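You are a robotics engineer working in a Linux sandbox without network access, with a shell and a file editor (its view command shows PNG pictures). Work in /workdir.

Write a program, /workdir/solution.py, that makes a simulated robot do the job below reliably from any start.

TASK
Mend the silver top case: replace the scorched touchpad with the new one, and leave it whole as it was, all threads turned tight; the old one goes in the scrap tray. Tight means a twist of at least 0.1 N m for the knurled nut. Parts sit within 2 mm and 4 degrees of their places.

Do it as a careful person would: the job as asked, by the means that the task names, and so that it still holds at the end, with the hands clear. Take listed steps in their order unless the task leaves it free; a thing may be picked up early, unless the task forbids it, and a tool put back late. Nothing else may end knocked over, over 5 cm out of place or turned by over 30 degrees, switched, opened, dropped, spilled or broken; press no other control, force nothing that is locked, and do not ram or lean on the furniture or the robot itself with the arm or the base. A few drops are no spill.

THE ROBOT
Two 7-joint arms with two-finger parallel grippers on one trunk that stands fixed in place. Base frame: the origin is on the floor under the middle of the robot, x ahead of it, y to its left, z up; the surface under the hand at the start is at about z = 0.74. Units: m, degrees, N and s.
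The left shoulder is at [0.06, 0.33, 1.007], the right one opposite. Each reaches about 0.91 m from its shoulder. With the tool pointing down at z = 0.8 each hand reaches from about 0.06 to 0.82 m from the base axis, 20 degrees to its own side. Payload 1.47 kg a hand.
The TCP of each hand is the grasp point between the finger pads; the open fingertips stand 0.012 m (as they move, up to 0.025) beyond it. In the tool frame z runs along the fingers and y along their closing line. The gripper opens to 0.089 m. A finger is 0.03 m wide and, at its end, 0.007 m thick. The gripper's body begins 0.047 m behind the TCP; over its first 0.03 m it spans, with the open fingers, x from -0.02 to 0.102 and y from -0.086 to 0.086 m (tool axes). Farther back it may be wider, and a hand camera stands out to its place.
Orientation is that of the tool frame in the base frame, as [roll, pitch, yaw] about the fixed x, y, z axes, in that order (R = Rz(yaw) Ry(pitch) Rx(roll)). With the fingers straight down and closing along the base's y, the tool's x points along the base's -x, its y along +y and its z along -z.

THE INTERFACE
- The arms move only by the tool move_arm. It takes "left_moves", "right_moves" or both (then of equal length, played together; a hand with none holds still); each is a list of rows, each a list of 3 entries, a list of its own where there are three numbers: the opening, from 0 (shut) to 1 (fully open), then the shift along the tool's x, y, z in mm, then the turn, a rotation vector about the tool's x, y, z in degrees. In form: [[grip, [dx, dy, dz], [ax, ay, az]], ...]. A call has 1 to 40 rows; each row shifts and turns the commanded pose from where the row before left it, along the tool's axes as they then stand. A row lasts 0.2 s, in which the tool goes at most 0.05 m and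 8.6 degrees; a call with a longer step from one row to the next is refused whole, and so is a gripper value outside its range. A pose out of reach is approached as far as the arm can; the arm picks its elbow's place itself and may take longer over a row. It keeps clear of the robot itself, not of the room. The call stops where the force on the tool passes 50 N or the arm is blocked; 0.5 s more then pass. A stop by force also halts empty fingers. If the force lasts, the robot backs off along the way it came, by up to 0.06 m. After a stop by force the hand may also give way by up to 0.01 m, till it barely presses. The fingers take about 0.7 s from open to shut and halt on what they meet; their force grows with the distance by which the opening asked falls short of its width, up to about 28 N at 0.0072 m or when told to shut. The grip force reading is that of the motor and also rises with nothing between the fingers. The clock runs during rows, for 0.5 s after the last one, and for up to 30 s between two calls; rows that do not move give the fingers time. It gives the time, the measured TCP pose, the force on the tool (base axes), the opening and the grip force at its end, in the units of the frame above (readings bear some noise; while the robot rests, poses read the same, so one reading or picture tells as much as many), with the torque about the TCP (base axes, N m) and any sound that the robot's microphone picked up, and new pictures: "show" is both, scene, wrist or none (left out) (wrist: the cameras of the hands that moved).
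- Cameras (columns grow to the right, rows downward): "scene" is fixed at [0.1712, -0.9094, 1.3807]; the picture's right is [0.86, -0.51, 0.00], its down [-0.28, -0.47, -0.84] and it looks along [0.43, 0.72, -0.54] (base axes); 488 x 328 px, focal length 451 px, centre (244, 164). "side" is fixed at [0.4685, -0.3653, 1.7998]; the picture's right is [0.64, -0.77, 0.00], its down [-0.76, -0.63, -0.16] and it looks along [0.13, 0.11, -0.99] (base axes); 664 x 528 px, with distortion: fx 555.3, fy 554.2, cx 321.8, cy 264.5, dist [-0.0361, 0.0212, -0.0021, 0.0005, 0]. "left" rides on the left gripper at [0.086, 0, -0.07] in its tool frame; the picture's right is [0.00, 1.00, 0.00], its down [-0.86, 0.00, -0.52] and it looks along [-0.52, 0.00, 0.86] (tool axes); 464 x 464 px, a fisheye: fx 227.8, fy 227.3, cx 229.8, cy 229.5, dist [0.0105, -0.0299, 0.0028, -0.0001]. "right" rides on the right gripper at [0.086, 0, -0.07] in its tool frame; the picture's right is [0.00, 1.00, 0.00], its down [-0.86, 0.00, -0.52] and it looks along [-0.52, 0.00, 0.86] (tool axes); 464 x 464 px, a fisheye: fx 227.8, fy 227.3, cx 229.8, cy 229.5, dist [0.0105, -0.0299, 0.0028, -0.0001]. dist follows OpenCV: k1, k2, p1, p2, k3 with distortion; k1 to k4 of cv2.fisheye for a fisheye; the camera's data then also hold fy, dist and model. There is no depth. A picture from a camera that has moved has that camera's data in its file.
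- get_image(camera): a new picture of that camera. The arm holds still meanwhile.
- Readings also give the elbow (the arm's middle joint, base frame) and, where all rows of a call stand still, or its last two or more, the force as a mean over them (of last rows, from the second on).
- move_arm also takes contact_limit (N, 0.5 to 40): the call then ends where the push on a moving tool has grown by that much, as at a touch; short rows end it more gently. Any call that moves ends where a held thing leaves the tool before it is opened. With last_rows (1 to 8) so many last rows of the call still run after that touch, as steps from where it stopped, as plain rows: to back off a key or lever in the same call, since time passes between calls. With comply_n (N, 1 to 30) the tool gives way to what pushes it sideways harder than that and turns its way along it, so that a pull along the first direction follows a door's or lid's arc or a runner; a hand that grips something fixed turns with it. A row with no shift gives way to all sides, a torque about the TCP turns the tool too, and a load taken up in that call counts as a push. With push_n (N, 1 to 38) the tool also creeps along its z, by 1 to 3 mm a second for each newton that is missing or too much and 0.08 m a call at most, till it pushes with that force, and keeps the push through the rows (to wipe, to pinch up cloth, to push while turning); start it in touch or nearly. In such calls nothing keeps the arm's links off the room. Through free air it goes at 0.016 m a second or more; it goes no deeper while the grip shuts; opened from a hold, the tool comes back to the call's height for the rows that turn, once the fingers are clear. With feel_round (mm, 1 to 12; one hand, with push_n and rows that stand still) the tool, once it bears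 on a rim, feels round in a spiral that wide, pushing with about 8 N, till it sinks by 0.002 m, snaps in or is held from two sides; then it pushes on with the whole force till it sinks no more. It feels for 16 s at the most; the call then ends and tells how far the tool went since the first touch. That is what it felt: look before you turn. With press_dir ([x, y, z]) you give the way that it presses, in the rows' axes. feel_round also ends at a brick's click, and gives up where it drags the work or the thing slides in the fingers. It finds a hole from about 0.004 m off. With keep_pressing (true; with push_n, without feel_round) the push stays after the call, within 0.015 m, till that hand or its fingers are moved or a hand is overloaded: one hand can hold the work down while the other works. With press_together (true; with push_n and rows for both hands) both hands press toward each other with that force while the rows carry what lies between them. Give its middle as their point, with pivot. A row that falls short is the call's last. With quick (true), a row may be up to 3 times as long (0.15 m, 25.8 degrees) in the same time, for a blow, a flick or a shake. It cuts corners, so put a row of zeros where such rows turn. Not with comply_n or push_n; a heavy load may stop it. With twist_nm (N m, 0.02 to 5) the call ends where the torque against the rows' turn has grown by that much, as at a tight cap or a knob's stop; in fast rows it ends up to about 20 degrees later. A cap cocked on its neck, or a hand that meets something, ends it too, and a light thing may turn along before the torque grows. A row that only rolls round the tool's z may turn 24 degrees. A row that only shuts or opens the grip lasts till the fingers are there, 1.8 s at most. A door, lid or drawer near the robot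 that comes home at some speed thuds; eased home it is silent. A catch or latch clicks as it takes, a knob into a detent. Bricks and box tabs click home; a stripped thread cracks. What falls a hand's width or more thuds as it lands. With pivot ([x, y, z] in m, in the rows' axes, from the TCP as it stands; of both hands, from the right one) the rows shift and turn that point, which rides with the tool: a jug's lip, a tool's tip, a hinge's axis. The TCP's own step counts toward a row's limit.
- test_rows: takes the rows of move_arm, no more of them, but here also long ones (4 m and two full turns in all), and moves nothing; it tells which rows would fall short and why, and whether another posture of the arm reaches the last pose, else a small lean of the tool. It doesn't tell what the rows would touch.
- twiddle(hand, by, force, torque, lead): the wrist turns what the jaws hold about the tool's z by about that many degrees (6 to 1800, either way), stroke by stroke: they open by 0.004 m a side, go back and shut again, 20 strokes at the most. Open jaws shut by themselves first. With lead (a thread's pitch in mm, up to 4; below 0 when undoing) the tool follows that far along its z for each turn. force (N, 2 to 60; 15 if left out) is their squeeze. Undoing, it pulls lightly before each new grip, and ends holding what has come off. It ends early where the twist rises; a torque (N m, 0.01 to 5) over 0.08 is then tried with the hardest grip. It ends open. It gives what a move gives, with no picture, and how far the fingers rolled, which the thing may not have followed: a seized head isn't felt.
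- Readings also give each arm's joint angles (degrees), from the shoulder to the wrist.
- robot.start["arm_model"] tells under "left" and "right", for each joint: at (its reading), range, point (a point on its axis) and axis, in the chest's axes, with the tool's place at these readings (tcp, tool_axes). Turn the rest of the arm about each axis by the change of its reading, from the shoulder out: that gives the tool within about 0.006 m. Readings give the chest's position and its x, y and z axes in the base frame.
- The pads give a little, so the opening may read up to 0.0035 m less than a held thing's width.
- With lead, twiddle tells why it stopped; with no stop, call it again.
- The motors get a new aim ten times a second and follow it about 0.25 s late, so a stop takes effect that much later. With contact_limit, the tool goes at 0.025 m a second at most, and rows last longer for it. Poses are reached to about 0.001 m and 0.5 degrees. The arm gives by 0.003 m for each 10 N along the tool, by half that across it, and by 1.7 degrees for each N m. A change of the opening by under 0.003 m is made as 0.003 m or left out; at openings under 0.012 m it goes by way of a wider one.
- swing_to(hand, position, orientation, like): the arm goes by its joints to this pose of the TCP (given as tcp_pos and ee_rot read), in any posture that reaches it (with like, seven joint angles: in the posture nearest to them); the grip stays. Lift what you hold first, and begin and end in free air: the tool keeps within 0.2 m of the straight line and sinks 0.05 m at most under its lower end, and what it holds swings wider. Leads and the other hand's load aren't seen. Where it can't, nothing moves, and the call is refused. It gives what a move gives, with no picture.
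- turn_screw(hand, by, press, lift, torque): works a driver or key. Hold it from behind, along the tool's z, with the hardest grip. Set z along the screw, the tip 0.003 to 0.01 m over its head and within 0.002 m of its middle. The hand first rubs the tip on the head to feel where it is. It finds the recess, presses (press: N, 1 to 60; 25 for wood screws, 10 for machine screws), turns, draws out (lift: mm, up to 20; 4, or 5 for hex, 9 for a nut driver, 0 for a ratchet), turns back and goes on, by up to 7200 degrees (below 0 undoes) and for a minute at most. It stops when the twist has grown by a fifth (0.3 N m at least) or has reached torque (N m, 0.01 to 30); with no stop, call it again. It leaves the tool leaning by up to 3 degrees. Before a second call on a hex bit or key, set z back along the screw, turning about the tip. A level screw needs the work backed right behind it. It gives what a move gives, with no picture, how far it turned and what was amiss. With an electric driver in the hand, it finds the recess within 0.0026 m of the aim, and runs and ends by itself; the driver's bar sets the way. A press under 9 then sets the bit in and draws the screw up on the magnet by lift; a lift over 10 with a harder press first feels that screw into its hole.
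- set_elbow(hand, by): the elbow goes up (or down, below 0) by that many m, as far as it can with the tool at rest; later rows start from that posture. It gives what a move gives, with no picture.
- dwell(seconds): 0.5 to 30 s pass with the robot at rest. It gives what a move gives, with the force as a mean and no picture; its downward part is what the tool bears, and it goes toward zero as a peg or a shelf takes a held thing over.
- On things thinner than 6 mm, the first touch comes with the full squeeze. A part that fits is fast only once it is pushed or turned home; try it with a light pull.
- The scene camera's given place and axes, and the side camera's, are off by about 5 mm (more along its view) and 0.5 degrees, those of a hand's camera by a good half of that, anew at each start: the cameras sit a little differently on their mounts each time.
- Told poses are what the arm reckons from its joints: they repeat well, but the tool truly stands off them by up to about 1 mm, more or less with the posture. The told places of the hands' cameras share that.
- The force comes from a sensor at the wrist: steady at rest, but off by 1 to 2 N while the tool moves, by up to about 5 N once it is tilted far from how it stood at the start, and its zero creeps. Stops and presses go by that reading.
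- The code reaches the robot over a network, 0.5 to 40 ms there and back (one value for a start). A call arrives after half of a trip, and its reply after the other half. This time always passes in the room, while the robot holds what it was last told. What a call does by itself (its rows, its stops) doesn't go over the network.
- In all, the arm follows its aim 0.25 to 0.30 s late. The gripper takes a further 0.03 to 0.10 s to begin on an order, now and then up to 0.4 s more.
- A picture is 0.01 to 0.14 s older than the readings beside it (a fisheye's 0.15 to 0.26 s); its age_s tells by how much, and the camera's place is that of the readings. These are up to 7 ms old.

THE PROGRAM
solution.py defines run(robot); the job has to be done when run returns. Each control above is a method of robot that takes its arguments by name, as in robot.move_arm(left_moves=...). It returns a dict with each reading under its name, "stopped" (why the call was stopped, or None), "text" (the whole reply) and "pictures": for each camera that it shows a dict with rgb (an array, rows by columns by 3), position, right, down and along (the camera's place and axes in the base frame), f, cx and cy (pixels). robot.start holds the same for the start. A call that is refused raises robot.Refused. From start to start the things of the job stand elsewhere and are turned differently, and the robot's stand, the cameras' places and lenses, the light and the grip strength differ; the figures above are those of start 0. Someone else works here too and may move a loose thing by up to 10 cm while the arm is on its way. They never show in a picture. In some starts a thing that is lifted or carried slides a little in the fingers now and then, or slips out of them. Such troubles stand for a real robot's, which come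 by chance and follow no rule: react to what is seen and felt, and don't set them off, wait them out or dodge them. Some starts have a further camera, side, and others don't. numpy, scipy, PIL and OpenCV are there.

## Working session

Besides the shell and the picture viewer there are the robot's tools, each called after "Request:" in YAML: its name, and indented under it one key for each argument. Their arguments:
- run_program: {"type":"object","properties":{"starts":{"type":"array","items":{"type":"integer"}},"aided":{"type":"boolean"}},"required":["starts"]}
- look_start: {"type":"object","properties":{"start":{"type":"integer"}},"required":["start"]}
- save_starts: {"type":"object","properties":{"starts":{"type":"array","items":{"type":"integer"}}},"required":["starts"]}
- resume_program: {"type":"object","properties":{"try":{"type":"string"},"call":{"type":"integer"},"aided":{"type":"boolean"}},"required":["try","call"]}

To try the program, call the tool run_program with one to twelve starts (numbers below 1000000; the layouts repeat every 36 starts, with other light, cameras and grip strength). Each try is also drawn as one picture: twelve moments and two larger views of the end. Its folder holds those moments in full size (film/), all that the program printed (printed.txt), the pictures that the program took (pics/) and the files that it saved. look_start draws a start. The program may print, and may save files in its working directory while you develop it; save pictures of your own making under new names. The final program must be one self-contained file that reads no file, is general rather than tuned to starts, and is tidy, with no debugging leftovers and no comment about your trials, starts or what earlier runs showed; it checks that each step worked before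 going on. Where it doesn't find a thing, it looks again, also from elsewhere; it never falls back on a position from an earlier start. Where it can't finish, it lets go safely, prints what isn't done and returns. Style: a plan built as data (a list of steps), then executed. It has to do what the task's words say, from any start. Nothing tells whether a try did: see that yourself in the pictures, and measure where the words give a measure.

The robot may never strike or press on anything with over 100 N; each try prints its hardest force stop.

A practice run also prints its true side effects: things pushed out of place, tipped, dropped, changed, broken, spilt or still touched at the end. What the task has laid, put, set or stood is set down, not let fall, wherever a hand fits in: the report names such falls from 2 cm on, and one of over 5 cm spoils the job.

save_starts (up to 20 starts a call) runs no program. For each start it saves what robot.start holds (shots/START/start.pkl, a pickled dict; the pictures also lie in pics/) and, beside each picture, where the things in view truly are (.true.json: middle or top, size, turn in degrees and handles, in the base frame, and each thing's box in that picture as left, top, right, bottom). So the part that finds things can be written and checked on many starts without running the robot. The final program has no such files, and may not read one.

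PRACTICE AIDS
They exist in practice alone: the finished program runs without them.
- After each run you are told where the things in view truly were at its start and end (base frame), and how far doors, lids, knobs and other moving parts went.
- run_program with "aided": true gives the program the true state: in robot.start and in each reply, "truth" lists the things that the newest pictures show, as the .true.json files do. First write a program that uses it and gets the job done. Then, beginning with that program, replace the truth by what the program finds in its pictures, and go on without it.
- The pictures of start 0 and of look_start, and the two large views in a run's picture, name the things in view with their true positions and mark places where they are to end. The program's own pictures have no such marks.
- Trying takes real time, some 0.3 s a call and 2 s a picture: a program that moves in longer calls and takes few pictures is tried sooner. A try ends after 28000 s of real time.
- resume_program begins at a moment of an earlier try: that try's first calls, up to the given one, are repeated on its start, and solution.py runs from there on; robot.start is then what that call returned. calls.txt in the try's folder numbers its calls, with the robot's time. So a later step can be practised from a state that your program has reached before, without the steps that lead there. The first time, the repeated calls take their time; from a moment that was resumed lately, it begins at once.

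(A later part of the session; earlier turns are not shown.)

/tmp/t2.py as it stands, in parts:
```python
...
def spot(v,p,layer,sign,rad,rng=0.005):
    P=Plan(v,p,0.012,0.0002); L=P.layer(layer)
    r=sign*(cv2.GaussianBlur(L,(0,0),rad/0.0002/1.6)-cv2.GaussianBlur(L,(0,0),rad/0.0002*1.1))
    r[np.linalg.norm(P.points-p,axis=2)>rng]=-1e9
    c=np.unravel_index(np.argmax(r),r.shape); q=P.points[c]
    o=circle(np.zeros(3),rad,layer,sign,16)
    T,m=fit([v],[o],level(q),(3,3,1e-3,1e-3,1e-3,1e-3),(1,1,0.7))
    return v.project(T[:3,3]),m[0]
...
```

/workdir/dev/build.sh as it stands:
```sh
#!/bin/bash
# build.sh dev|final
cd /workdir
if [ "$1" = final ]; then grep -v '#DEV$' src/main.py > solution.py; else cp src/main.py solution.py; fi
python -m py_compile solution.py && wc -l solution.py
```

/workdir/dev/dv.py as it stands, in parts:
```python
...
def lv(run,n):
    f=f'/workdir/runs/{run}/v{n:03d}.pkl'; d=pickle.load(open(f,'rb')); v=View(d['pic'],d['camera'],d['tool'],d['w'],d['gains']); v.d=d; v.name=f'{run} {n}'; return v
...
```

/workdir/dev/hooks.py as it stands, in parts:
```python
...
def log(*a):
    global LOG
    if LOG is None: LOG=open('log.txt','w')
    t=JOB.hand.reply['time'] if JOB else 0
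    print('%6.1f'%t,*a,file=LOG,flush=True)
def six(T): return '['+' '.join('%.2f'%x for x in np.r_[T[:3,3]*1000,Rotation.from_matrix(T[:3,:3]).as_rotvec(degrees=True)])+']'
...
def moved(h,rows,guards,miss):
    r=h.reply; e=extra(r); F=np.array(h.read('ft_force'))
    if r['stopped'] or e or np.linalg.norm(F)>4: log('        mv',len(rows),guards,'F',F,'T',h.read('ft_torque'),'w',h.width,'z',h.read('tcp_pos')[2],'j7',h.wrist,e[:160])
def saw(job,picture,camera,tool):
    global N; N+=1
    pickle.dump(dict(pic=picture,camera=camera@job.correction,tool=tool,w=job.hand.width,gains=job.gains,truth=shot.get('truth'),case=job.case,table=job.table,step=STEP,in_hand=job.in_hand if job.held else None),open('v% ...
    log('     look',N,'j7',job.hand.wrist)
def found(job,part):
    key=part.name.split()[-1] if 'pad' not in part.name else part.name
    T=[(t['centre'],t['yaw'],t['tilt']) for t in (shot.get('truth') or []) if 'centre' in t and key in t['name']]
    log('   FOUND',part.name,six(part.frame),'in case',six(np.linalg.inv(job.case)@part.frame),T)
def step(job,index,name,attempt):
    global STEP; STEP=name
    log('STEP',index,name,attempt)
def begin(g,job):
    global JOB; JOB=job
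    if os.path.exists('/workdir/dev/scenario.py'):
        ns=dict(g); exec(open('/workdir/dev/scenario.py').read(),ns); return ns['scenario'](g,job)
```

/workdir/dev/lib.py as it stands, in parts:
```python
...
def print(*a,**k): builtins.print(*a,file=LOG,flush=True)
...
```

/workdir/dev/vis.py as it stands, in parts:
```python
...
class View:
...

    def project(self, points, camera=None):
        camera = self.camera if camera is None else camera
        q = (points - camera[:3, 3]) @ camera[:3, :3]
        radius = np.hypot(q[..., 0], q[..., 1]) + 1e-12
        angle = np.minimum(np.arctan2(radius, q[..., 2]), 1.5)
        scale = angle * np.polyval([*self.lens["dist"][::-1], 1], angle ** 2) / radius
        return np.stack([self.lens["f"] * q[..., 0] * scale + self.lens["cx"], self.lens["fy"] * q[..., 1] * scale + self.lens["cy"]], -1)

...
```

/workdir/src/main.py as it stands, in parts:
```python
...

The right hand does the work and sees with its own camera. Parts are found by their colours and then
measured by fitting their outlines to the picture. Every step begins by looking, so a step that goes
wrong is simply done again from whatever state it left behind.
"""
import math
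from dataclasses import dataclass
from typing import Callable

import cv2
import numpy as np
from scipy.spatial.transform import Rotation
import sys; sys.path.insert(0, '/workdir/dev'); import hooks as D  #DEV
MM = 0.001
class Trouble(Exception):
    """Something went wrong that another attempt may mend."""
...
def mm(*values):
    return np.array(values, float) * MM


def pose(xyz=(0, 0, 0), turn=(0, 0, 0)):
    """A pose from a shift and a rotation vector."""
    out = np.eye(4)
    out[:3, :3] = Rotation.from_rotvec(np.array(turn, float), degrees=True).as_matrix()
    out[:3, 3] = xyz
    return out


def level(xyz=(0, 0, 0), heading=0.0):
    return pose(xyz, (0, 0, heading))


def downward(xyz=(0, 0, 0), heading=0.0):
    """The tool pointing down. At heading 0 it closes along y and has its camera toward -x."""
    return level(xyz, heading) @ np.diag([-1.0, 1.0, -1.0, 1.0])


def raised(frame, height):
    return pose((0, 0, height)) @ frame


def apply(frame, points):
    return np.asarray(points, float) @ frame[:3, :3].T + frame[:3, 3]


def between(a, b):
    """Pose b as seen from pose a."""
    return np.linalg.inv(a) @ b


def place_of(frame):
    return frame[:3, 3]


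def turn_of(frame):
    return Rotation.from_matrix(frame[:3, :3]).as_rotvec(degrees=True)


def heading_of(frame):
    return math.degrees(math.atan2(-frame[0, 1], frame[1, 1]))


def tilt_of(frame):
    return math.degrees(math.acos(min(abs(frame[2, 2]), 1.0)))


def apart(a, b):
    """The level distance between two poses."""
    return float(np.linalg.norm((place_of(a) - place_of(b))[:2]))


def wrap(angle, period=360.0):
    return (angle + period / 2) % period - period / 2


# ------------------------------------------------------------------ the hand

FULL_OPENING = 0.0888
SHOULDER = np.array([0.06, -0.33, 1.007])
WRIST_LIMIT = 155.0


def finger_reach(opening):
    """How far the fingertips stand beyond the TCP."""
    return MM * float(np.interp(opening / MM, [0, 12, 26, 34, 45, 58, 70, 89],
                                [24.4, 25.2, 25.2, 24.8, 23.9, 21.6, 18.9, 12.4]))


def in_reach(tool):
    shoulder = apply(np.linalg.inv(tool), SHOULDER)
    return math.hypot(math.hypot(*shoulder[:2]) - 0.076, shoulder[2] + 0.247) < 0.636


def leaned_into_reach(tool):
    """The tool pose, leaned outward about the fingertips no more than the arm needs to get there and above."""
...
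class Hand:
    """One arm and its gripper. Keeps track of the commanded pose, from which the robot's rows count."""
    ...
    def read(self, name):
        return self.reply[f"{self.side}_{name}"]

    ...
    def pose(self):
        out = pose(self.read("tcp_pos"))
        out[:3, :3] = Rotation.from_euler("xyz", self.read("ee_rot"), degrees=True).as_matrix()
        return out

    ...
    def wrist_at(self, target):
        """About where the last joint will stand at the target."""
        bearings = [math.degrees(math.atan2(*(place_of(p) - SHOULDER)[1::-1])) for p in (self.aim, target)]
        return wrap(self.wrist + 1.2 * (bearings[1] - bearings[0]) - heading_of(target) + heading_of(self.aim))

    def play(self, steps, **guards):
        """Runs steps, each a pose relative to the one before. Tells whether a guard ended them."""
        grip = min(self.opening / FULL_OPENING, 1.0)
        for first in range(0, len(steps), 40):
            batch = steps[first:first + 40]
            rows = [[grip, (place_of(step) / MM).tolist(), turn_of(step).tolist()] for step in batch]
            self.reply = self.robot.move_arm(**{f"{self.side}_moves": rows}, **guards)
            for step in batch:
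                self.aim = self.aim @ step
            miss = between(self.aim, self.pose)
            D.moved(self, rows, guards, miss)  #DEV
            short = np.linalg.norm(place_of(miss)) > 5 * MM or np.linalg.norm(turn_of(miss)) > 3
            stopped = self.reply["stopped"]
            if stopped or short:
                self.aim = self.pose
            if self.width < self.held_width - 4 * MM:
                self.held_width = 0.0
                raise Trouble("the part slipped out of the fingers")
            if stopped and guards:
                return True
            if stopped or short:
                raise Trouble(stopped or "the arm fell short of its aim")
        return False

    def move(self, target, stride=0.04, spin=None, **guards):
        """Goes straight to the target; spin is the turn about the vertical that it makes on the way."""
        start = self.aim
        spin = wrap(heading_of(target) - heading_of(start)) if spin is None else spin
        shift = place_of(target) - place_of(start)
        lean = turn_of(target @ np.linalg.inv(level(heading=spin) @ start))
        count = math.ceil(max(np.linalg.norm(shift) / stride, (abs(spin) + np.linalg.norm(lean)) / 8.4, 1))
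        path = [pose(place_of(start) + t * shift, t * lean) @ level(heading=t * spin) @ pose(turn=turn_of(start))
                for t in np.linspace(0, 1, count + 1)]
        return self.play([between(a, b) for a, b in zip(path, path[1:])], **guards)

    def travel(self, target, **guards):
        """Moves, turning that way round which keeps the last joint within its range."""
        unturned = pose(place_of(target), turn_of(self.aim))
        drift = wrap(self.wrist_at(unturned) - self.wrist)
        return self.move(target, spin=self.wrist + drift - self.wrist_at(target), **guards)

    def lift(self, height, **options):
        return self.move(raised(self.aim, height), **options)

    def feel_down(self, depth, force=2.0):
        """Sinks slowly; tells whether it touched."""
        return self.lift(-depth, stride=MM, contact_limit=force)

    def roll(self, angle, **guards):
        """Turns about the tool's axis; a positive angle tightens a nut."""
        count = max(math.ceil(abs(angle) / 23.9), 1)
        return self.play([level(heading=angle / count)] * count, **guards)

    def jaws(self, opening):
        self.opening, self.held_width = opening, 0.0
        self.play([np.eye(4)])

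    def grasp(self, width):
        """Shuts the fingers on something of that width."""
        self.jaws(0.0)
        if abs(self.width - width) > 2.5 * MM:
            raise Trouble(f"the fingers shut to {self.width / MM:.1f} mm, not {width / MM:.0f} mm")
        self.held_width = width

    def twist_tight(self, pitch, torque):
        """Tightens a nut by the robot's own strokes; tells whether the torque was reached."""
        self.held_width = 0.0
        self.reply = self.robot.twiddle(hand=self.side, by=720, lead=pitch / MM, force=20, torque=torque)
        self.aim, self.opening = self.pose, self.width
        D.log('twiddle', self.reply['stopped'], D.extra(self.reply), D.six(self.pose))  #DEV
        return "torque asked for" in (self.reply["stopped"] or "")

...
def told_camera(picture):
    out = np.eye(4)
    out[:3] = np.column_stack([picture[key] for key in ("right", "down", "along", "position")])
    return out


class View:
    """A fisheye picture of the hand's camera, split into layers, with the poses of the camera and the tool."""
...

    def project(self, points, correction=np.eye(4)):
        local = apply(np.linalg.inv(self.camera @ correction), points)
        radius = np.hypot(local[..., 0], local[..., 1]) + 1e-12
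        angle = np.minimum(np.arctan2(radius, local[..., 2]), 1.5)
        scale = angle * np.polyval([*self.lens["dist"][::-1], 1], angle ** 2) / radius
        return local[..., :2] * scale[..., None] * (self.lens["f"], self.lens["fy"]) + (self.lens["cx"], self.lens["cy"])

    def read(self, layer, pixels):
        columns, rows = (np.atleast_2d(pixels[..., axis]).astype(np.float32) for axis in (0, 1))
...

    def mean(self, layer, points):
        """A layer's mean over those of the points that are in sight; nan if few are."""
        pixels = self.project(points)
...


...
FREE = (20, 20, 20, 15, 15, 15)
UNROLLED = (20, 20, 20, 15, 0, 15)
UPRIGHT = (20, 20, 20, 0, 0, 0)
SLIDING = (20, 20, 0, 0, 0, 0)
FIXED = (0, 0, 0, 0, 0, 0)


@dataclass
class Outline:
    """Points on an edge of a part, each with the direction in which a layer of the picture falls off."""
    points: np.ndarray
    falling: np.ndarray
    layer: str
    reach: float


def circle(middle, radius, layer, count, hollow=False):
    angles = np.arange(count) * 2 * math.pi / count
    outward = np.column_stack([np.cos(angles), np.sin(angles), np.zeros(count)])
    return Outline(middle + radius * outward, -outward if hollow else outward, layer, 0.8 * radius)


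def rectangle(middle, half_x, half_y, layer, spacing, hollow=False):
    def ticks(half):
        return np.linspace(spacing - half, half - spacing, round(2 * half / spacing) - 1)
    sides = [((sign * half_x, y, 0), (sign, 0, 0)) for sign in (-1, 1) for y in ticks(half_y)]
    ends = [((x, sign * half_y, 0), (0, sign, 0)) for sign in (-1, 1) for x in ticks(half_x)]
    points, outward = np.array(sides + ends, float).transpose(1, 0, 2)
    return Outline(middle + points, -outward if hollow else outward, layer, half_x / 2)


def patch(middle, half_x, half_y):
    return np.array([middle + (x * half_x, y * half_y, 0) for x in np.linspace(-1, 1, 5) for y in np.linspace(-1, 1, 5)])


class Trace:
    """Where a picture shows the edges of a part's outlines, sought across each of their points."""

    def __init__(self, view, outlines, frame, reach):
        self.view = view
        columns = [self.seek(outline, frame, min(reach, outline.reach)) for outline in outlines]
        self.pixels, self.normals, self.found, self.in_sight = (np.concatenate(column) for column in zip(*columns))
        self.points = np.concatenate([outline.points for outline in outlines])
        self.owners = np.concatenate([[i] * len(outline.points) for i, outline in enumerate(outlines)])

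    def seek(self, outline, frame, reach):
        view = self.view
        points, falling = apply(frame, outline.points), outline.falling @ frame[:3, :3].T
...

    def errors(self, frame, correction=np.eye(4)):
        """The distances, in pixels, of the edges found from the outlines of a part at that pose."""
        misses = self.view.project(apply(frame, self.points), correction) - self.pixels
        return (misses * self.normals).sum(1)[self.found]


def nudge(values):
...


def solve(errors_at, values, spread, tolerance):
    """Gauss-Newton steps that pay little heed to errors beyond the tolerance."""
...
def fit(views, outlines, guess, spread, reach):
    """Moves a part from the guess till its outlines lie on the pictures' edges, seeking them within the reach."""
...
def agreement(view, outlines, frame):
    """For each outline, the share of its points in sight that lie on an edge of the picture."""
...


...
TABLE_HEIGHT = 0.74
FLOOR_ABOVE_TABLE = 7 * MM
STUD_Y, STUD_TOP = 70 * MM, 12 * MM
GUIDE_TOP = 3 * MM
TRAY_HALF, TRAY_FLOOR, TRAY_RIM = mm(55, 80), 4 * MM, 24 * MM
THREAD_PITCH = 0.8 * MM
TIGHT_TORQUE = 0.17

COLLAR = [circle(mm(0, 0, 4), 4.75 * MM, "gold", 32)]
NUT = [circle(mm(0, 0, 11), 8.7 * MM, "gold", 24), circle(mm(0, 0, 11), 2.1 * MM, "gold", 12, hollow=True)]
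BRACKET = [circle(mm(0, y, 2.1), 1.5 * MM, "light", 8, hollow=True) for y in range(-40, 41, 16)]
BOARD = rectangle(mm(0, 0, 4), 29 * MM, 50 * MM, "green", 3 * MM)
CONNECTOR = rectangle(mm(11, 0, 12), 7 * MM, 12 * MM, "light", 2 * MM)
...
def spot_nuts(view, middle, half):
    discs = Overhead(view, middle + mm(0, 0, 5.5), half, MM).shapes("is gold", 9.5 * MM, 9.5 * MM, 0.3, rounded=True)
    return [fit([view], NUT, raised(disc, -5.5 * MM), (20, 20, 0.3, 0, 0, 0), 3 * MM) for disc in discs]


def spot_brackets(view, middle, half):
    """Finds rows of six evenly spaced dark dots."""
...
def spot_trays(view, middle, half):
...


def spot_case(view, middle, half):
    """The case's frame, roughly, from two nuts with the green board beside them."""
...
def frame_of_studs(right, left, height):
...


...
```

```bash
cd /workdir && cat > /tmp/edit.py <<'EOF'
s = open('src/main.py').read()
def sub(a, b):
    global s
    assert s.count(a) == 1, (s.count(a), a)
    s = s.replace(a, b)

sub('''The right hand does the work and sees with its own camera. Parts are found by their colours and then
measured by fitting their outlines to the picture. Every step begins by looking, so a step that goes
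wrong is simply done again from whatever state it left behind.
"""
import math
from dataclasses import dataclass
from typing import Callable
''', '''The right hand does the work and sees with its own camera. Parts are found by their colours and then
measured by fitting their outlines to the picture. A step of the plan looks at its part and works on it
till it sees its goal reached, so it also carries on from a part that has slipped or been moved.
"""
import math
from contextlib import suppress
from dataclasses import dataclass
from functools import partial
from itertools import accumulate
from typing import Callable
''')

sub('''def wrap(angle, period=360.0):
    return (angle + period / 2) % period - period / 2
''', '''def wrap(angle, period=360.0):
    return (angle + period / 2) % period - period / 2


def squared(frame, model, symmetry):
    """The frame, turned by a multiple of that angle so that it comes closest to the model's heading."""
    off = wrap(heading_of(model) - heading_of(frame))
    return frame @ level(heading=off - wrap(off, symmetry))


def nearest_on(path, frame):
    """The pose on a straight path that lies nearest to the frame."""
    nearest = min(path, key=lambda point: np.linalg.norm(place_of(point) - place_of(frame)))
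    way = place_of(path[-1]) - place_of(path[0])
    return pose(way * (way @ (place_of(frame) - place_of(nearest))) / (way @ way + 1e-12)) @ nearest
''')

a = s.index('    def play(self, steps, **guards):'); b = s.index('    def move(self, target, stride')
s = s[:a] + '''    def play(self, steps, **guards):
        """Runs steps, each a pose relative to the one before. Tells whether a guard ended them."""
        grip = min(self.opening / FULL_OPENING, 1.0)
        for first in range(0, len(steps), MOST_ROWS):
            batch = steps[first:first + MOST_ROWS]
            rows = [[grip, (place_of(step) / MM).tolist(), turn_of(step).tolist()] for step in batch]
            self.reply = self.robot.move_arm(**{f"{self.side}_moves": rows}, **guards)
            stopped, path = self.reply["stopped"], list(accumulate([self.aim, *batch], np.matmul))
            miss = between(path[-1], self.pose)
            D.moved(self, rows, guards, miss)  #DEV
            short = np.linalg.norm(place_of(miss)) > 10 * MM or np.linalg.norm(turn_of(miss)) > 3
            if stopped and "row's line" in stopped:
                self.aim = nearest_on(path, self.pose)
            else:
                self.aim = self.pose if stopped or short else path[-1]
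            if self.width < self.held_width - 4 * MM:
                self.held_width = 0.0
                raise Trouble("the part slipped out of the fingers")
            if stopped and guards:
                return True
            if stopped or short:
                raise Trouble(stopped or "the arm fell short of its aim")
        return False

''' + s[b:]

a = s.index('    def travel(self, target, **guards):'); b = s.index('    def lift(self, height')
s = s[:a] + '''    def travel(self, target):
        """Moves through free air, turning that way round which keeps the last joint within its range."""
        unturned = pose(place_of(target), turn_of(self.aim))
        drift = wrap(self.wrist_at(unturned) - self.wrist)
        self.move(target, spin=self.wrist + drift - self.wrist_at(target))
        miss = place_of(self.pose) - place_of(target)
        if np.linalg.norm(miss) > 1.5 * MM:
            D.log('      drift', (miss / MM).round(2))  #DEV
            self.aim = pose(miss) @ self.aim
            self.move(target)

''' + s[b:]
sub('WRIST_LIMIT = 155.0\n', 'WRIST_LIMIT = 155.0\nMOST_ROWS = 40\n')
sub('FIXED = (0, 0, 0, 0, 0, 0)\n', '')

sub('''    return [fit([view], NUT, raised(disc, -5.5 * MM), (20, 20, 0.3, 0, 0, 0), 3 * MM) for disc in discs]
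''', '''    discs.sort(key=lambda disc: apart(disc, pose(middle)))
    return [fit([view], NUT, raised(disc, -5.5 * MM), SLIDING, 3 * MM) for disc in discs]
''')

a = s.index('@dataclass\nclass Part:')
s = s[:a] + '''@dataclass
class Part:
    """A loose part: how it is seen, held and placed, and what is known of it."""
    name: str
    spot: Callable          # (view, middle, half) -> poses where it may be
    outlines: list
    spread: tuple           # how a fit may move it where it lies
    held_outlines: list     # those that the fingers leave in sight
    held_spread: tuple      # how it may slide between the fingers
    symmetry: float         # a turn after which it looks the same
    heights: tuple          # from which it can be made out
    stand_off: float        # how far ahead of the fingers it is best seen
    width: float            # between the fingers
    grips: list             # poses of the fingertips in the part's frame, the better first
    depth: float            # how far the fingertips reach below the top of what they hold
    corners: np.ndarray     # of its underside
    seat: np.ndarray        # its place in the case
    lip: float              # the height above its seat at which it meets the studs or the guides
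    rest: np.ndarray        # where on the case it can wait
    threaded: bool = False
    frame: np.ndarray = None
    grip: np.ndarray = None
    misses: int = 0
    tight: bool = False

    def shows_in(self, view, frame):
        shares = agreement(view, self.outlines, frame)
        D.log('      shows', self.name, D.six(frame), shares.round(2))  #DEV
        return shares.min() > 0.5 and shares.mean() > 0.7

    def lowest(self, frame):
        return apply(frame, self.corners)[:, 2].min()

    def offsets(self, frame, place):
        """How far the part's corners stand aside from a place, and how high above it."""
        off = apply(between(place, frame), self.corners) - self.corners
        return np.abs(off[:, :2]).max(), off[:, 2].max()

    def is_at(self, place, sideways, height):
        aside, above = self.offsets(self.frame, place)
        D.log('   is_at', self.name, round(aside / MM, 2), round(above / MM, 2))  #DEV
        return aside < sideways and above < height

    def in_fingers(self, tool):
        """Its pose in the tool's frame once the fingers have shut on it and so turned it square to them."""
        tips = between(tool, self.frame @ self.grip)
        return pose(place_of(tips) * (1, 0, 1), turn_of(tips) * (0, 1, 0)) @ np.linalg.inv(self.grip)


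def underside(half_x, half_y):
    return np.array([mm(x, y, 0) for x in (-half_x, half_x) for y in (-half_y, half_y)])


def make_nut(name, side):
    return Part(name, spot_nuts, NUT, UPRIGHT, NUT, SLIDING, symmetry=1, heights=(0.11,), stand_off=0.065,
                width=18 * MM, grips=[downward(mm(0, 0, 3.3), heading) for heading in (-90, 90, 180, 0, -135, 135)],
                depth=7.7 * MM, corners=np.zeros((1, 3)), seat=level((0, side * STUD_Y, NUT_SEAT)),
                lip=STUD_TOP - NUT_SEAT, rest=level(mm(0, side * 115, 0)), threaded=True)


def make_bracket(name):
    return Part(name, spot_brackets, BRACKET, UNROLLED, BRACKET, UNROLLED, symmetry=180, heights=(0.11,), stand_off=0.02,
                width=22 * MM, grips=[downward(mm(0, -29, 3.2), -90), downward(mm(0, 29, 3.2), 90)],
                depth=6.8 * MM, corners=underside(0, 70), seat=level((0, 0, COLLAR_TOP)),
                lip=STUD_TOP - COLLAR_TOP, rest=level(mm(88, 0, 3)))


def make_pad(name, faulty):
    return Part(name, partial(spot_pads, faulty=faulty), [BOARD, CONNECTOR], FREE, [BOARD], UNROLLED, symmetry=360,
                heights=(0.2, 0.11), stand_off=0.035,
                width=14 * MM, grips=[downward(mm(11, 0, 5.5), heading) for heading in (-90, 90)],
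                depth=6.5 * MM, corners=underside(29, 50), seat=level(mm(16, 0, 0)),
                lip=GUIDE_TOP, rest=level((LANE_X, 0, GUIDE_TOP)))


# ------------------------------------------------------------------ seeing and handling

SEARCH_X, SEARCH_Y = (0.3, 0.75), (-0.75, 0.12)
CARRY_HEIGHT = STUD_TOP + 3 * MM
SEATING_SHIFTS = [(0, 0), (0, 0), (0.5, 0), (-0.5, 0), (0, 0.6), (0, -0.6)]


class Worker:
    """The right hand with its camera, and what it has learnt of the table."""

    def __init__(self, robot):
        self.robot, self.hand = robot, Hand(robot, "right")
        parts = [make_nut("right nut", -1), make_nut("left nut", 1), make_bracket("bracket"),
                 make_pad("scorched touchpad", faulty=True), make_pad("new touchpad", faulty=False)]
        self.parts = {part.name: part for part in parts}
        self.nuts = [part for part in parts if part.threaded]
        self.case = self.tray = None
        self.table = TABLE_HEIGHT
        self.held = self.in_hand = None
        self.gains, self.correction, self.mounts = np.ones(3), np.eye(4), []

    def look(self):
        """A view from where the hand is. The camera's told pose is steadier than the tool's, so both come from it."""
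        picture = self.hand.picture()
        camera = told_camera(picture)
        self.mounts.append(between(self.hand.pose, camera))
        tool = camera @ np.linalg.inv(np.mean(self.mounts, axis=0))
        D.saw(self, picture, camera, tool)  #DEV
        return View(picture, camera @ self.correction, tool, self.hand.width, self.gains)

    def fly(self, target):
        """Takes the empty hand to the target, above everything on the table."""
        rise = self.table + 0.062 - self.hand.aim[2, 3]
        if rise > MM:
            self.hand.lift(rise)
        self.hand.travel(target)

    def look_from(self, tool):
        self.fly(leaned_into_reach(tool))
        return self.look()

    def sweep(self, near, heights):
        """Views of the table from each height, those closest to a pose first; with the square that each covers."""
        for height in heights:
            spacing = 1.3 * height
            xs, ys = (np.arange(low + spacing / 2, high, spacing) for low, high in (SEARCH_X, SEARCH_Y))
            places = sorted((pose((x, y, 0)) for x in xs for y in ys), key=lambda place: apart(place, near))
            for place, heading in [(near, -90), *((place, 180) for place in (near, *places))]:
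                middle = np.array([*place_of(place)[:2], self.table + FLOOR_ABOVE_TABLE])
                tool = downward(middle + (0, 0, height), heading) @ pose((-0.04, 0, 0))
                if in_reach(tool) and abs(self.hand.wrist_at(tool)) < WRIST_LIMIT:
                    with suppress(Trouble):
                        self.fly(tool)
                    yield self.look(), middle, height + 0.08

    def recognise(self, part, view, middle, half):
        """Seeks the part in a view; if it is there, notes its pose."""
        twins = [other.frame for other in self.parts.values() if other is not part and other.spot is part.spot]
        for frame in part.spot(view, middle, half):
            plausible = -0.012 < frame[2, 3] - self.table < 0.04 and tilt_of(frame) < 50
            if plausible and all(apart(frame, twin) > 10 * MM for twin in twins) and part.shows_in(view, frame):
                part.frame = squared(frame, self.case, part.symmetry)
                return True
        return False

    def grips_for(self, part):
        """The grips that the wrist can take, with those that came to nothing put last."""
        grips = [grip for grip in part.grips if abs(self.hand.wrist_at(part.frame @ grip)) < WRIST_LIMIT]
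        first = part.misses // 2 % len(grips)
        return grips[first:] + grips[:first]

    def look_closely(self, part, grip):
        """A view of the place where the part was last; None if it isn't about there."""
        over = downward(apply(part.frame, place_of(grip)), heading_of(part.frame @ grip))
        view = self.look_from(over @ pose((-part.stand_off, 0, -0.075)))
        return view if self.recognise(part, view, place_of(part.frame), 0.12) else None

    def find(self, part):
        """Finds the part, first where it was last, then all over the table. Gives a close view of it."""
        for grip in [] if part.frame is None else self.grips_for(part)[:2]:
            if view := self.look_closely(part, grip):
                return view
        near = self.case @ pose((0, -0.28, 0)) if part.frame is None else part.frame
        for sight in self.sweep(near, part.heights):
            if self.recognise(part, *sight) and (view := self.look_closely(part, self.grips_for(part)[0])):
                return view
        raise Trouble(f"the {part.name} is nowhere to be seen")

    def find_tray(self):
        near = self.case @ pose((0.1, 0.25, 0)) if self.tray is None else self.tray
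        for view, middle, half in self.sweep(near, (0.2,)):
            if trays := spot_trays(view, np.array([*middle[:2], self.table]), half):
                self.tray = squared(trays[0], self.case, 180)
                D.log('   tray', D.six(self.tray))  #DEV
                return
        raise Trouble("the scrap tray is nowhere to be seen")

    def measure_case(self):
        """The case has play in its jig: measures it anew by the collars of the bare studs, seen from straight above."""
        studs = []
        for nut in self.nuts:
            collar = self.case @ pose(place_of(nut.seat) * (1, 1, 0))
            view = self.look_from(collar @ downward((0, 0, 0.056), -90) @ pose((-0.086, 0, 0)))
            collar = fit([view], COLLAR, collar, SLIDING, 3 * MM)
            D.log('   collar', D.six(collar), agreement(view, COLLAR, collar))  #DEV
            if agreement(view, COLLAR, collar)[0] > 0.5:
                studs.append(place_of(collar))
        if len(studs) == 2 and abs(np.linalg.norm(studs[1] - studs[0]) - 2 * STUD_Y) < 1.5 * MM:
            self.case = frame_of_studs(*studs, self.case[2, 3])
            D.log('   case', D.six(self.case), np.linalg.norm(studs[1] - studs[0]))  #DEV

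    def tool_to_grip(self, part):
        return leaned_into_reach(part.frame @ part.grip @ pose((0, 0, -finger_reach(part.width))))

    def hover_over(self, part):
        """Finds the part, chooses a grip, puts the open fingers over it and measures it again from there."""
        first = self.find(part)
        part.grip = self.grips_for(part)[0]
        self.fly(raised(self.tool_to_grip(part), 0.03))
        self.hand.jaws(part.width + 8 * MM)
        second = self.look()
        for views in ([first, second], [second]):
            frame = fit(views, part.outlines, part.frame, part.spread, 3 * MM)
            if part.shows_in(second, frame):
                part.frame = frame
                D.found(self, part)  #DEV
                return
        raise Trouble(f"the {part.name} isn't where it just was")

    def pinch(self, part):
        """Lowers the hovering fingers round the part and shuts them. Gives its pose in the tool's frame."""
        part.misses += 1
        tool = self.tool_to_grip(part)
        self.hand.move(tool @ pose((0, 0, -part.depth - 5 * MM)))
        if self.hand.move(tool, stride=2 * MM, contact_limit=3):
            if np.linalg.norm(place_of(between(tool, self.hand.aim))) > part.depth - 3 * MM:
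                raise Trouble(f"the fingers don't get down beside the {part.name}")
            self.hand.lift(0.5 * MM)
        self.hand.grasp(part.width)
        part.misses = 0
        return part.in_fingers(self.hand.aim)

    def take(self, part):
        self.in_hand, self.held = self.pinch(part), part

    def held_frame(self):
        return self.hand.aim @ self.in_hand

    def lift_to(self, height):
        """Lifts the held part straight up till all of it is that far above the case's floor."""
        rise = self.case[2, 3] + height - self.held.lowest(self.held_frame())
        if rise > 0 and self.hand.lift(rise, stride=3 * MM, contact_limit=8):
            raise Trouble(f"the {self.held.name} doesn't come free")

    def carry(self, *frames):
        for frame in frames:
            tool = leaned_into_reach(frame @ np.linalg.inv(self.in_hand))
            self.hand.travel(raised(tool, frame[2, 3] - self.held.lowest(tool @ self.in_hand)))

    def measure_held(self):
        """Sees how the held part sits in the fingers; gives its pose."""
        part, view = self.held, self.look()
        expected = view.tool @ self.in_hand
        guesses = [expected]
        if part.outlines is BRACKET:
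            guesses += [squared(frame, expected, 180) for frame in spot_brackets(view, place_of(expected), 0.07)]
        for guess in guesses:
            frame = fit([view], part.held_outlines, guess, part.held_spread, 6 * MM)
            shares = agreement(view, part.held_outlines, frame)
            D.log('   held', part.name, 'in case', D.six(between(self.case, frame)), 'slid', D.six(between(expected, frame)), shares.round(2))  #DEV
            if shares.min() > 0.3 and shares.mean() > 0.6:
                self.in_hand = between(view.tool, frame)
                return frame
        raise Trouble(f"the {part.name} doesn't sit right in the fingers")

    def line_up(self, target):
        """Brings the held part to the target, by what the camera sees of it. It comes from above each time,
        as the arm follows very short moves poorly."""
        self.carry(target)
        for gain in (1.0, 0.6, 0.6):
            frame = self.measure_held()
            if self.held.offsets(frame, target)[0] < 0.4 * MM:
                return
            error = between(frame, target)
            aim = frame @ pose(gain * place_of(error), gain * turn_of(error)) @ between(frame, self.hand.aim)
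            self.hand.play([between(self.hand.aim, raised(aim, 4 * MM)), between(raised(aim, 4 * MM), aim)])

    def let_go(self):
        part, self.held = self.held, None
        part.frame = squared(self.held_frame(), self.case, part.symmetry)
        self.hand.jaws(part.width + 8 * MM)

    def set_down(self, floor):
        """Lowers the held part till it touches what lies at about that height, and lets go."""
        fall = self.held.lowest(self.held_frame()) - floor - 4 * MM
        if not (self.hand.lift(-fall, stride=3 * MM, contact_limit=4) or self.hand.feel_down(16 * MM)):
            raise Trouble(f"nothing bears the {self.held.name}")
        self.let_go()

    def park(self):
        """Sets the held part down at its place of rest."""
        rest = self.case @ self.held.rest
        in_case = self.held.lowest(self.held_frame()) > self.case[2, 3] - MM
        height = CARRY_HEIGHT if in_case else TRAY_RIM
        self.lift_to(height)
        self.carry(raised(rest, height - self.held.rest[2, 3]))
        self.set_down(rest[2, 3])

    def seat(self):
        """Lowers the held part into its place, and lets go once it is seen to be past its lip."""
        part, hand = self.held, self.hand
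        seat = self.case @ part.seat
        for shift in SEATING_SHIFTS:
            self.lift_to(part.seat[2, 3] + part.lip + 2.5 * MM)
            self.line_up(seat @ pose(mm(*shift, 2.5) + (0, 0, part.lip)))
            hand.feel_down(part.lip + 6 * MM, force=4)
            if part.threaded:
                hand.lift(-2 * MM, stride=MM)
                hand.roll(WRIST_LIMIT - hand.wrist)
            part.frame = self.measure_held()
            if part.is_at(seat, 3 * MM, part.lip - 0.9 * MM):
                self.let_go()
                return
        raise Trouble(f"the {part.name} doesn't go into its place")

    def strokes(self, nut, count, direction):
        """Turns the pinched nut by long strokes of the wrist, following its thread. Ends holding it."""
        hand = self.hand
        guards = {"twist_nm": TIGHT_TORQUE / 2} if direction > 0 else {}
        for _ in range(count):
            hand.jaws(nut.width + 7 * MM)
            hand.roll(-direction * WRIST_LIMIT - hand.wrist)
            hand.grasp(nut.width)
            if hand.roll(direction * 2 * WRIST_LIMIT, **guards):
                return
            hand.lift(-direction * STROKE_LEAD)

    def recover(self):
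        """After trouble: sets down whatever is held, and raises the open hand."""
        hand, setbacks = self.hand, (Trouble, self.robot.Refused)
        with suppress(*setbacks):
            if self.held and hand.held_width:
                self.park()
        with suppress(*setbacks):
            if self.held and hand.held_width:
                hand.feel_down(0.06)
        with suppress(*setbacks):
            if self.held:
                self.let_go()
            elif hand.opening == 0:
                hand.jaws(hand.width + 8 * MM)
            hand.lift(0.03)


# ------------------------------------------------------------------ the steps and their goals
# Those that take a part begin with the open fingers over it.

class Job(Worker):
    def clear_left_hand(self):
        left = Hand(self.robot, "left")
        left.travel(pose((0.33, 0.38, 1.05), turn_of(left.aim)))

    def locate_case(self):
        for sight in self.sweep(pose((np.mean(SEARCH_X), SHOULDER[1], 0)), (0.2, 0.11)):
            self.case = spot_case(*sight)
            if self.case is not None:
                D.log('   case', D.six(self.case))  #DEV
                return
        raise Trouble("the top case is nowhere to be seen")

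    def view_bracket(self):
        """Views of the seated bracket from all sides, each with the pose that it shows."""
        sights = []
        for heading, back in [(-90, 0.03), (180, 0.03), (90, 0.03), (180, 0.075), (-90, 0.06)]:
            view = self.look_from(self.case @ downward((0, 0, 0.056), heading) @ pose((-back, 0, 0)))
            rows = [row for row in spot_brackets(view, apply(self.case, mm(0, 0, 6)), 0.07) if apart(row, self.case) < 0.02]
            sights += [(view, squared(row, self.case, 180)) for row in rows[:1]]
        if len(sights) < 4:
            self.locate_case()
            raise Trouble("the bracket isn't in sight")
        return zip(*sights)

    def feel_floor(self):
        """The height of the case's floor, felt with the shut fingers."""
        self.hand.jaws(0.0)
        self.fly(self.case @ self.nuts[0].rest @ downward((0, 0, 0.04), -90))
        if not self.hand.feel_down(0.03):
            raise Trouble("the case's floor wasn't felt")
        floor = self.look().tool[2, 3] - finger_reach(0.0)
        self.hand.lift(0.03)
        self.hand.jaws(self.nuts[0].width + 8 * MM)
        return floor

    def calibrate(self):
        """Finds the camera's colour cast by the silver case, and how it really sits by the bracket."""
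        self.correction = np.eye(4)
        views, frames = self.view_bracket()
        palm_rest = np.vstack([apply(self.case, patch(mm(0, y, 0), 0.02, 0.015)) for y in (-110, 110)])
        grey = np.nanmean([[view.mean(layer, palm_rest) for layer in "rgb"] for view in views], axis=0)
        self.gains = self.gains * grey.mean() / grey
        floor = self.feel_floor()
        guess = level((*np.mean(frames, axis=0)[:2, 3], floor + COLLAR_TOP), heading_of(frames[0]))
        correction, bracket = adjust_camera(views, frames, guess)
        if not all(self.parts["bracket"].shows_in(view, bracket) for view in views):
            raise Trouble("the views of the bracket don't agree")
        self.correction, self.case, self.table = correction, raised(bracket, -COLLAR_TOP), floor - FLOOR_ABOVE_TABLE
        for part in (*self.nuts, self.parts["bracket"], self.parts["scorched touchpad"]):
            part.frame = self.case @ part.seat

    def is_parked(self, part):
        return part.is_at(self.case @ part.rest, 12 * MM, 2.5 * MM)

    def is_seated(self, part):
        return part.is_at(self.case @ part.seat, 3 * MM, 1.7 * MM)

    def is_on_stud(self, nut):
        return nut.is_at(self.case @ nut.seat, 3.5 * MM, nut.lip - 0.5 * MM)

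    def is_tight(self, nut):
        return nut.tight and nut.is_at(self.case @ nut.seat, 3.5 * MM, 1.2 * MM)

    def is_in_tray(self, pad):
        corners = apply(between(self.tray, pad.frame), pad.corners)
        D.log('   in tray', (corners / MM).round(0).tolist())  #DEV
        return (np.abs(corners[:, :2]) < TRAY_HALF + 3 * MM).all() and corners[:, 2].max() < TRAY_FLOOR + 6 * MM

    def move_aside(self, part):
        self.take(part)
        self.park()

    def unscrew(self, nut):
        if not self.is_on_stud(nut):
            return self.move_aside(nut)
        rise = self.case[2, 3] + THREAD_TOP - nut.frame[2, 3]
        in_hand = self.pinch(nut)
        self.strokes(nut, max(math.ceil(rise / STROKE_LEAD), 1), -1)
        for _ in range(4):
            if not self.hand.lift(3 * MM, stride=MM, contact_limit=4):
                self.held, self.in_hand = nut, in_hand
                return self.park()
            self.strokes(nut, 1, -1)
        raise Trouble(f"the {nut.name} doesn't come off")

    def scrap(self, pad):
        """Carries the pad low, and along a lane that is clear of the studs and nuts, to the tray."""
        self.find_tray()
        self.hover_over(pad)
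        if self.is_in_tray(pad):
            return
        self.take(pad)
        if between(self.case, pad.frame)[1, 3] < 0.1:
            self.lift_to(CARRY_HEIGHT)
            self.carry(*(self.case @ pose((LANE_X, y, CARRY_HEIGHT)) for y in (0.01, 0.11)))
        self.lift_to(TRAY_RIM)
        above = raised(self.tray, TRAY_RIM + FLOOR_ABOVE_TABLE)
        if apart(above, self.held_frame()) > 0.15:
            self.carry(above @ pose((0, -0.13, 0)))
        self.carry(above)
        self.set_down(self.table + TRAY_FLOOR)

    def fit_pad(self, pad):
        self.measure_case()
        self.hover_over(pad)
        self.take(pad)
        self.lift_to(CARRY_HEIGHT + MM)
        if between(self.case, pad.frame)[1, 3] < -0.15:
            self.carry(self.case @ pose((LANE_X, -0.17, CARRY_HEIGHT + MM)))
        self.carry(self.case @ pose((LANE_X, -0.01, CARRY_HEIGHT)), self.case @ raised(pad.seat, 10 * MM))
        self.seat()

    def fit_bracket(self, bracket):
        if not self.is_parked(bracket):
            return self.move_aside(bracket)
        self.measure_case()
        self.hover_over(bracket)
        self.take(bracket)
        self.seat()

    def start_nut(self, nut):
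        if not self.is_parked(nut):
            return self.move_aside(nut)
        self.take(nut)
        self.seat()

    def tighten(self, nut):
        """Runs the nut down by long strokes, and leaves the last turns to the robot's own feel."""
        if not self.is_on_stud(nut):
            return self.start_nut(nut)
        seat = self.case @ nut.seat
        fall = nut.frame[2, 3] - seat[2, 3] - MM
        self.pinch(nut)
        self.strokes(nut, int(fall / STROKE_LEAD), 1)
        nut.tight = any(self.hand.twist_tight(THREAD_PITCH, TIGHT_TORQUE) for _ in range(2))
        nut.frame = seat

    def withdraw(self):
        self.fly(leaned_into_reach(raised(self.hand.aim, 0.15)))


@dataclass
class Step:
    """Work on a part that goes on till its goal is seen; or, with no part, work that checks itself."""
    name: str
    work: Callable
    part: str = None
    goal: Callable = None

    def attempt(self, job):
        """Tells whether the step is done."""
        if self.part is None:
            self.work(job)
            return True
        part = job.parts[self.part]
        job.hover_over(part)
        if self.goal(job, part):
            return True
        self.work(job, part)
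        return False


PLAN = [
    Step("move the left hand aside", Job.clear_left_hand),
    Step("find the top case", Job.locate_case),
    Step("calibrate the camera", Job.calibrate),
    Step("take off the right nut", Job.unscrew, "right nut", Job.is_parked),
    Step("take off the left nut", Job.unscrew, "left nut", Job.is_parked),
    Step("take off the bracket", Job.move_aside, "bracket", Job.is_parked),
    Step("find the scrap tray", Job.find_tray),
    Step("put the scorched touchpad in the scrap tray", Job.scrap, "scorched touchpad", Job.is_in_tray),
    Step("fit the new touchpad", Job.fit_pad, "new touchpad", Job.is_seated),
    Step("fit the bracket", Job.fit_bracket, "bracket", Job.is_seated),
    Step("start the right nut on its stud", Job.start_nut, "right nut", Job.is_on_stud),
    Step("start the left nut on its stud", Job.start_nut, "left nut", Job.is_on_stud),
    Step("tighten the right nut", Job.tighten, "right nut", Job.is_tight),
    Step("tighten the left nut", Job.tighten, "left nut", Job.is_tight),
    Step("take the hand away", Job.withdraw),
]
ATTEMPTS = 12


def perform(job, step):
    for _ in range(ATTEMPTS):
        D.step(job, step.name, _)  #DEV
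        try:
            if step.attempt(job):
                return True
        except (Trouble, job.robot.Refused, np.linalg.LinAlgError) as trouble:
            print(f"{step.name}: {trouble}")
            D.log('TROUBLE', step.name, trouble)  #DEV
            job.recover()
    return False


def run(robot):
    job = Job(robot)
    if D.begin(globals(), job): return  #DEV
    for index, step in enumerate(PLAN):
        if not perform(job, step):
            job.recover()
            print("Not done:", "; ".join(step.name for step in PLAN[index:]))
            return
    print("Done: the new touchpad is fitted, both nuts are tight and the scorched touchpad is in the scrap tray.")
'''

sub('''GUIDE_TOP = 3 * MM
''', '''GUIDE_TOP, COLLAR_TOP, NUT_SEAT, THREAD_TOP = mm(3, 4, 5.5, 10.3)
LANE_X = 41 * MM
''')
sub('''TIGHT_TORQUE = 0.17
''', '''STROKE_LEAD = THREAD_PITCH * 2 * WRIST_LIMIT / 360
TIGHT_TORQUE = 0.17
''')
sub('circle(mm(0, 0, 4), 4.75 * MM', 'circle(np.array([0, 0, COLLAR_TOP]), 4.75 * MM')
sub('''@dataclass
class Part:''', '''def adjust_camera(views, frames, guess):
    """The turn and shift of the camera on its mount that make the views of the seated bracket agree, and the
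    bracket's pose. Its height is the guess's. Leaves the views corrected."""
    holes = [circle(np.array([0, y, 13 * MM]), 2.1 * MM, "gold", 12, hollow=True) for y in (-STUD_Y, STUD_Y)]
    told, values = [view.camera for view in views], np.zeros(12)
    traces = [Trace(view, BRACKET, frame, MM) for view, frame in zip(views, frames)]
    for tolerance in (20, 2, 1, 0.7):
        values = solve(lambda v: np.concatenate([trace.errors(guess @ nudge(v[6:]), camera @ nudge(v))
                                                 for trace, camera in zip(traces, told)]),
                       values, (3, 3, 3, 0.3, 0.3, 0.3, 20, 20, 0, 0, 0, 15), tolerance)
        for view, camera in zip(views, told):
            view.camera = camera @ nudge(values)
        traces = [Trace(view, BRACKET + holes, guess @ nudge(values[6:]), MM) for view in views]
    D.log('   calib', values.round(2), D.six(guess @ nudge(values[6:])), [float(np.sqrt(np.mean(t.errors(guess @ nudge(values[6:])) ** 2)).round(2)) for t in traces])  #DEV
    return nudge(values), guess @ nudge(values[6:])


@dataclass
class Part:''')
sub('''    def project(self, points, correction=np.eye(4)):
        local = apply(np.linalg.inv(self.camera @ correction), points)''', '''    def project(self, points, camera=None):
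        local = apply(np.linalg.inv(self.camera if camera is None else camera), points)''')
sub('''    def errors(self, frame, correction=np.eye(4)):''', '''    def errors(self, frame, camera=None):''')
sub('''self.view.project(apply(frame, self.points), correction)''', '''self.view.project(apply(frame, self.points), camera)''')
open('src/main.py', 'w').write(s)
h = open('dev/hooks.py').read()
h = h.replace("def step(job,index,name,attempt):", "def step(job,name,attempt):").replace("log('STEP',index,name,attempt)", "log('STEP',name,attempt)")
h = h.replace("    log('     look',N,'j7',job.hand.wrist)", "    log('     look',N,'j7',job.hand.wrist)")
h = h.replace("    log('STEP',name,attempt)", "    log('STEP',name,attempt)\n    pickle.dump(dict(case=job.case,tray=job.tray,table=job.table,gains=job.gains,correction=job.correction,mounts=job.mounts,frames={k:p.frame for k,p in job.parts.items()}),open('s%06.1f.pkl'%job.hand.reply['time'],'wb'))")
open('dev/hooks.py', 'w').write(h)
EOF
python /tmp/edit.py && dev/build.sh dev && python --version && python -m pyflakes src/main.py 2>&1 | head
```

```text
1084 solution.py
Python 3.13.15
python3.13: No module named pyflakes
```

```bash
cd /workdir && cat > dev/ed.py <<'EOF'
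class Src:
    def __init__(self): self.s = open('/workdir/src/main.py').read()
    def sub(self, a, b):
        assert self.s.count(a) == 1, (self.s.count(a), a)
        self.s = self.s.replace(a, b)
    def span(self, a, b, new):
        assert self.s.count(a) == 1, (self.s.count(a), a)
        i = self.s.index(a); j = self.s.index(b, i + 1)
        self.s = self.s[:i] + new + self.s[j:]
    def save(self): open('/workdir/src/main.py', 'w').write(self.s)
EOF
cat > /tmp/edit.py <<'EOF'
import sys; sys.path.insert(0,'/workdir/dev')
from ed import Src
S=Src(); sub=S.sub
sub('''    name: str
    spot: Callable ''','''    name: str
    kind: str
    spot: Callable ''')
sub('''    threaded: bool = False
''','')
sub('Part(name, spot_nuts,','Part(name, "nut", spot_nuts,'); sub(', threaded=True)',')')
sub('''Part(name, spot_brackets, BRACKET, UNROLLED, BRACKET, UNROLLED, symmetry=180, heights=(0.11,), stand_off=0.02,
''','''Part(name, "bracket", spot_brackets, BRACKET, UNROLLED, BRACKET, UNROLLED,
                symmetry=180, heights=(0.11,), stand_off=0.02,
''')
sub('''Part(name, partial(spot_pads, faulty=faulty), [BOARD, CONNECTOR], FREE, [BOARD], UNROLLED, symmetry=360,
                heights=''','''Part(name, "pad", partial(spot_pads, faulty=faulty), [BOARD, CONNECTOR], FREE, [BOARD], UNROLLED,
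                symmetry=360, heights=''')
sub('if part.threaded]','if part.kind == "nut"]'); sub('if part.threaded:','if part.kind == "nut":')
sub('if part.outlines is BRACKET:','if part.kind == "bracket":')
sub('''        twins = [other.frame for other in self.parts.values() if other is not part and other.spot is part.spot]
''','''        twins = [other.frame for other in self.parts.values()
                 if other is not part and other.kind == part.kind and other.frame is not None]
''')
S.span('    def offsets(self, frame, place):','    def in_fingers','''    def offsets(self, frame, place):
        """How far the part's corners stand aside from a place at most, and how high each is above it."""
        off = apply(between(place, frame), self.corners) - self.corners
        return np.abs(off[:, :2]).max(), off[:, 2]

    def is_at(self, place, sideways, height):
        aside, above = self.offsets(self.frame, place)
        D.log('   is_at', self.name, round(aside / MM, 2), (above / MM).round(2))  #DEV
        return aside < sideways and above.max() < height

''')
sub('''            if self.held.offsets(frame, target)[0] < 0.4 * MM:
''','''            aside, above = self.held.offsets(frame, target)
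            if aside < 0.4 * MM and np.abs(above).max() < 1.5 * MM:
''')
sub('''        in_case = self.held.lowest(self.held_frame()) > self.case[2, 3] - MM
        height = CARRY_HEIGHT if in_case else TRAY_RIM
''','''        height = CARRY_HEIGHT if apart(self.held_frame(), rest) < 0.12 else TRAY_RIM
''')
sub('''            self.lift_to(part.seat[2, 3] + part.lip + 2.5 * MM)
            self.line_up(seat @ pose(mm(*shift, 2.5) + (0, 0, part.lip)))
            hand.feel_down(part.lip + 6 * MM, force=4)
''','''            self.lift_to(part.seat[2, 3] + part.lip + CLEARANCE)
            self.line_up(raised(seat @ pose(mm(*shift, 0)), part.lip + CLEARANCE))
            hand.feel_down(part.lip + 2 * CLEARANCE, force=4)
''')
sub('CARRY_HEIGHT = STUD_TOP + 3 * MM','CLEARANCE = 3.5 * MM\nCARRY_HEIGHT = STUD_TOP + CLEARANCE')
sub('''    def is_in_tray(self, pad):
''','''    def is_in_tray(self, pad):
        self.find_tray()
''')
sub('''        self.find_tray()
        self.hover_over(pad)
        if self.is_in_tray(pad):
            return
        self.take(pad)
''','''        self.hover_over(pad)
        self.take(pad)
''')
sub('''    Step("find the scrap tray", Job.find_tray),
''','')
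sub('seat[2, 3] - MM\n','seat[2, 3] - 0.5 * MM\n')
sub('mm(3, 4, 5.5, 10.3)','mm(3, 4, 5.5, 10.5)')
sub('''    holes = [circle(np.array([0, y, 13 * MM]), 2.1 * MM, "gold", 12, hollow=True) for y in (-STUD_Y, STUD_Y)]
''','''    holes = [replace(NUT_HOLE, points=NUT_HOLE.points + (0, y, NUT_SEAT - COLLAR_TOP)) for y in (-STUD_Y, STUD_Y)]
''')
sub('''NUT = [circle(mm(0, 0, 11), 8.7 * MM, "gold", 24), circle(mm(0, 0, 11), 2.1 * MM, "gold", 12, hollow=True)]
''','''NUT_HOLE = circle(mm(0, 0, 11), 2.1 * MM, "gold", 12, hollow=True)
NUT = [circle(mm(0, 0, 11), 8.7 * MM, "gold", 24), NUT_HOLE]
''')
sub('from dataclasses import dataclass','from dataclasses import dataclass, replace')
sub('''        with suppress(*setbacks):
            if self.held:
                self.let_go()
''','''        with suppress(*setbacks):
            if part := self.held:
                self.let_go()
                part.frame = level((*place_of(part.frame)[:2], self.case[2, 3]), heading_of(part.frame))
''')
S.save()
EOF
python /tmp/edit.py && dev/build.sh dev && cat > /tmp/a.py <<'E'
import sys; sys.path.insert(0,'/workdir/dev')
from dv import *
import re
for run in ['015_start4','015_start2','014_start12','014_start13','014_start2','014_start8']:
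    fs=sorted(glob.glob(f'/workdir/runs/{run}/v*.pkl'))
    vs=[lv(run,n) for n in range(2,7)]
    case=vs[0].d['case']; floor=lv(run,9).d['table']+0.007
    for seat in (6,5.5,5):
        V.NUT_SEAT=seat*MM
        vs=[lv(run,n) for n in range(2,7)]
        fr=[squared([r for r in spot_brackets(v,apply(case,mm(0,0,6)),0.07) if apart(r,case)<0.02][0],case,180) for v in vs]
        guess=level((*np.mean(fr,axis=0)[:2,3],floor+0.004),heading_of(fr[0]))
        hooks.log=lambda *a:print(run,seat,*a)
        adjust_camera(vs,fr,guess)
        hooks.log=lambda *a:None
E
python /tmp/a.py
```

```text
1086 solution.py
015_start4 6    calib [ 3.23 -0.13  0.05  0.14  0.05  0.08  0.78 -1.31 -0.    0.   -0.    0.06] [604.08 -299.94 750.67 0.00 -0.00 -0.21] [0.31, 0.28, 0.26, 0.32, 0.39]
015_start4 5.5    calib [ 3.09  0.08  0.3   0.26  0.11  0.13  0.77 -1.33 -0.    0.   -0.    0.05] [604.07 -299.96 750.67 0.00 -0.00 -0.22] [0.34, 0.27, 0.27, 0.29, 0.39]
015_start4 5    calib [ 3.1   0.38  0.45  0.41  0.1   0.15  0.77 -1.35 -0.   -0.   -0.    0.04] [604.06 -299.98 750.67 -0.00 -0.00 -0.24] [0.42, 0.34, 0.33, 0.37, 0.37]
015_start2 6    calib [ 0.53  2.36 -2.37 -0.13 -0.05  0.2  -0.3  -0.44 -0.   -0.    0.   -0.19] [504.54 -249.33 751.38 -0.00 0.00 -0.22] [0.3, 0.32, 0.35, 0.44, 0.47]
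015_start2 5.5    calib [ 0.53  3.12 -2.28  0.2  -0.05  0.21 -0.31 -0.43 -0.   -0.   -0.   -0.21] [504.54 -249.32 751.38 -0.00 -0.00 -0.23] [0.32, 0.31, 0.37, 0.44, 0.42]
015_start2 5    calib [ 0.52  3.38 -2.23  0.33 -0.04  0.19 -0.31 -0.42 -0.    0.   -0.   -0.17] [504.54 -249.31 751.38 0.00 -0.00 -0.20] [0.36, 0.4, 0.42, 0.55, 0.43]Traceback (most recent call last):
  File "/tmp/a.py", line 6, in <module>
    vs=[lv(run,n) for n in range(2,7)]
        ~~^^^^^^^
  File "/workdir/dev/dv.py", line 9, in lv
    f=f'/workdir/runs/{run}/v{n:03d}.pkl'; d=pickle.load(open(f,'rb')); v=View(d['pic'],d['camera'],d['tool'],d['w'],d['gains']); v.d=d; v.name=f'{run} {n}'; return v
                                                         ~~~~^^^^^^^^
FileNotFoundError: [Errno 2] No such file or directory: '/workdir/runs/014_start12/v002.pkl'
```

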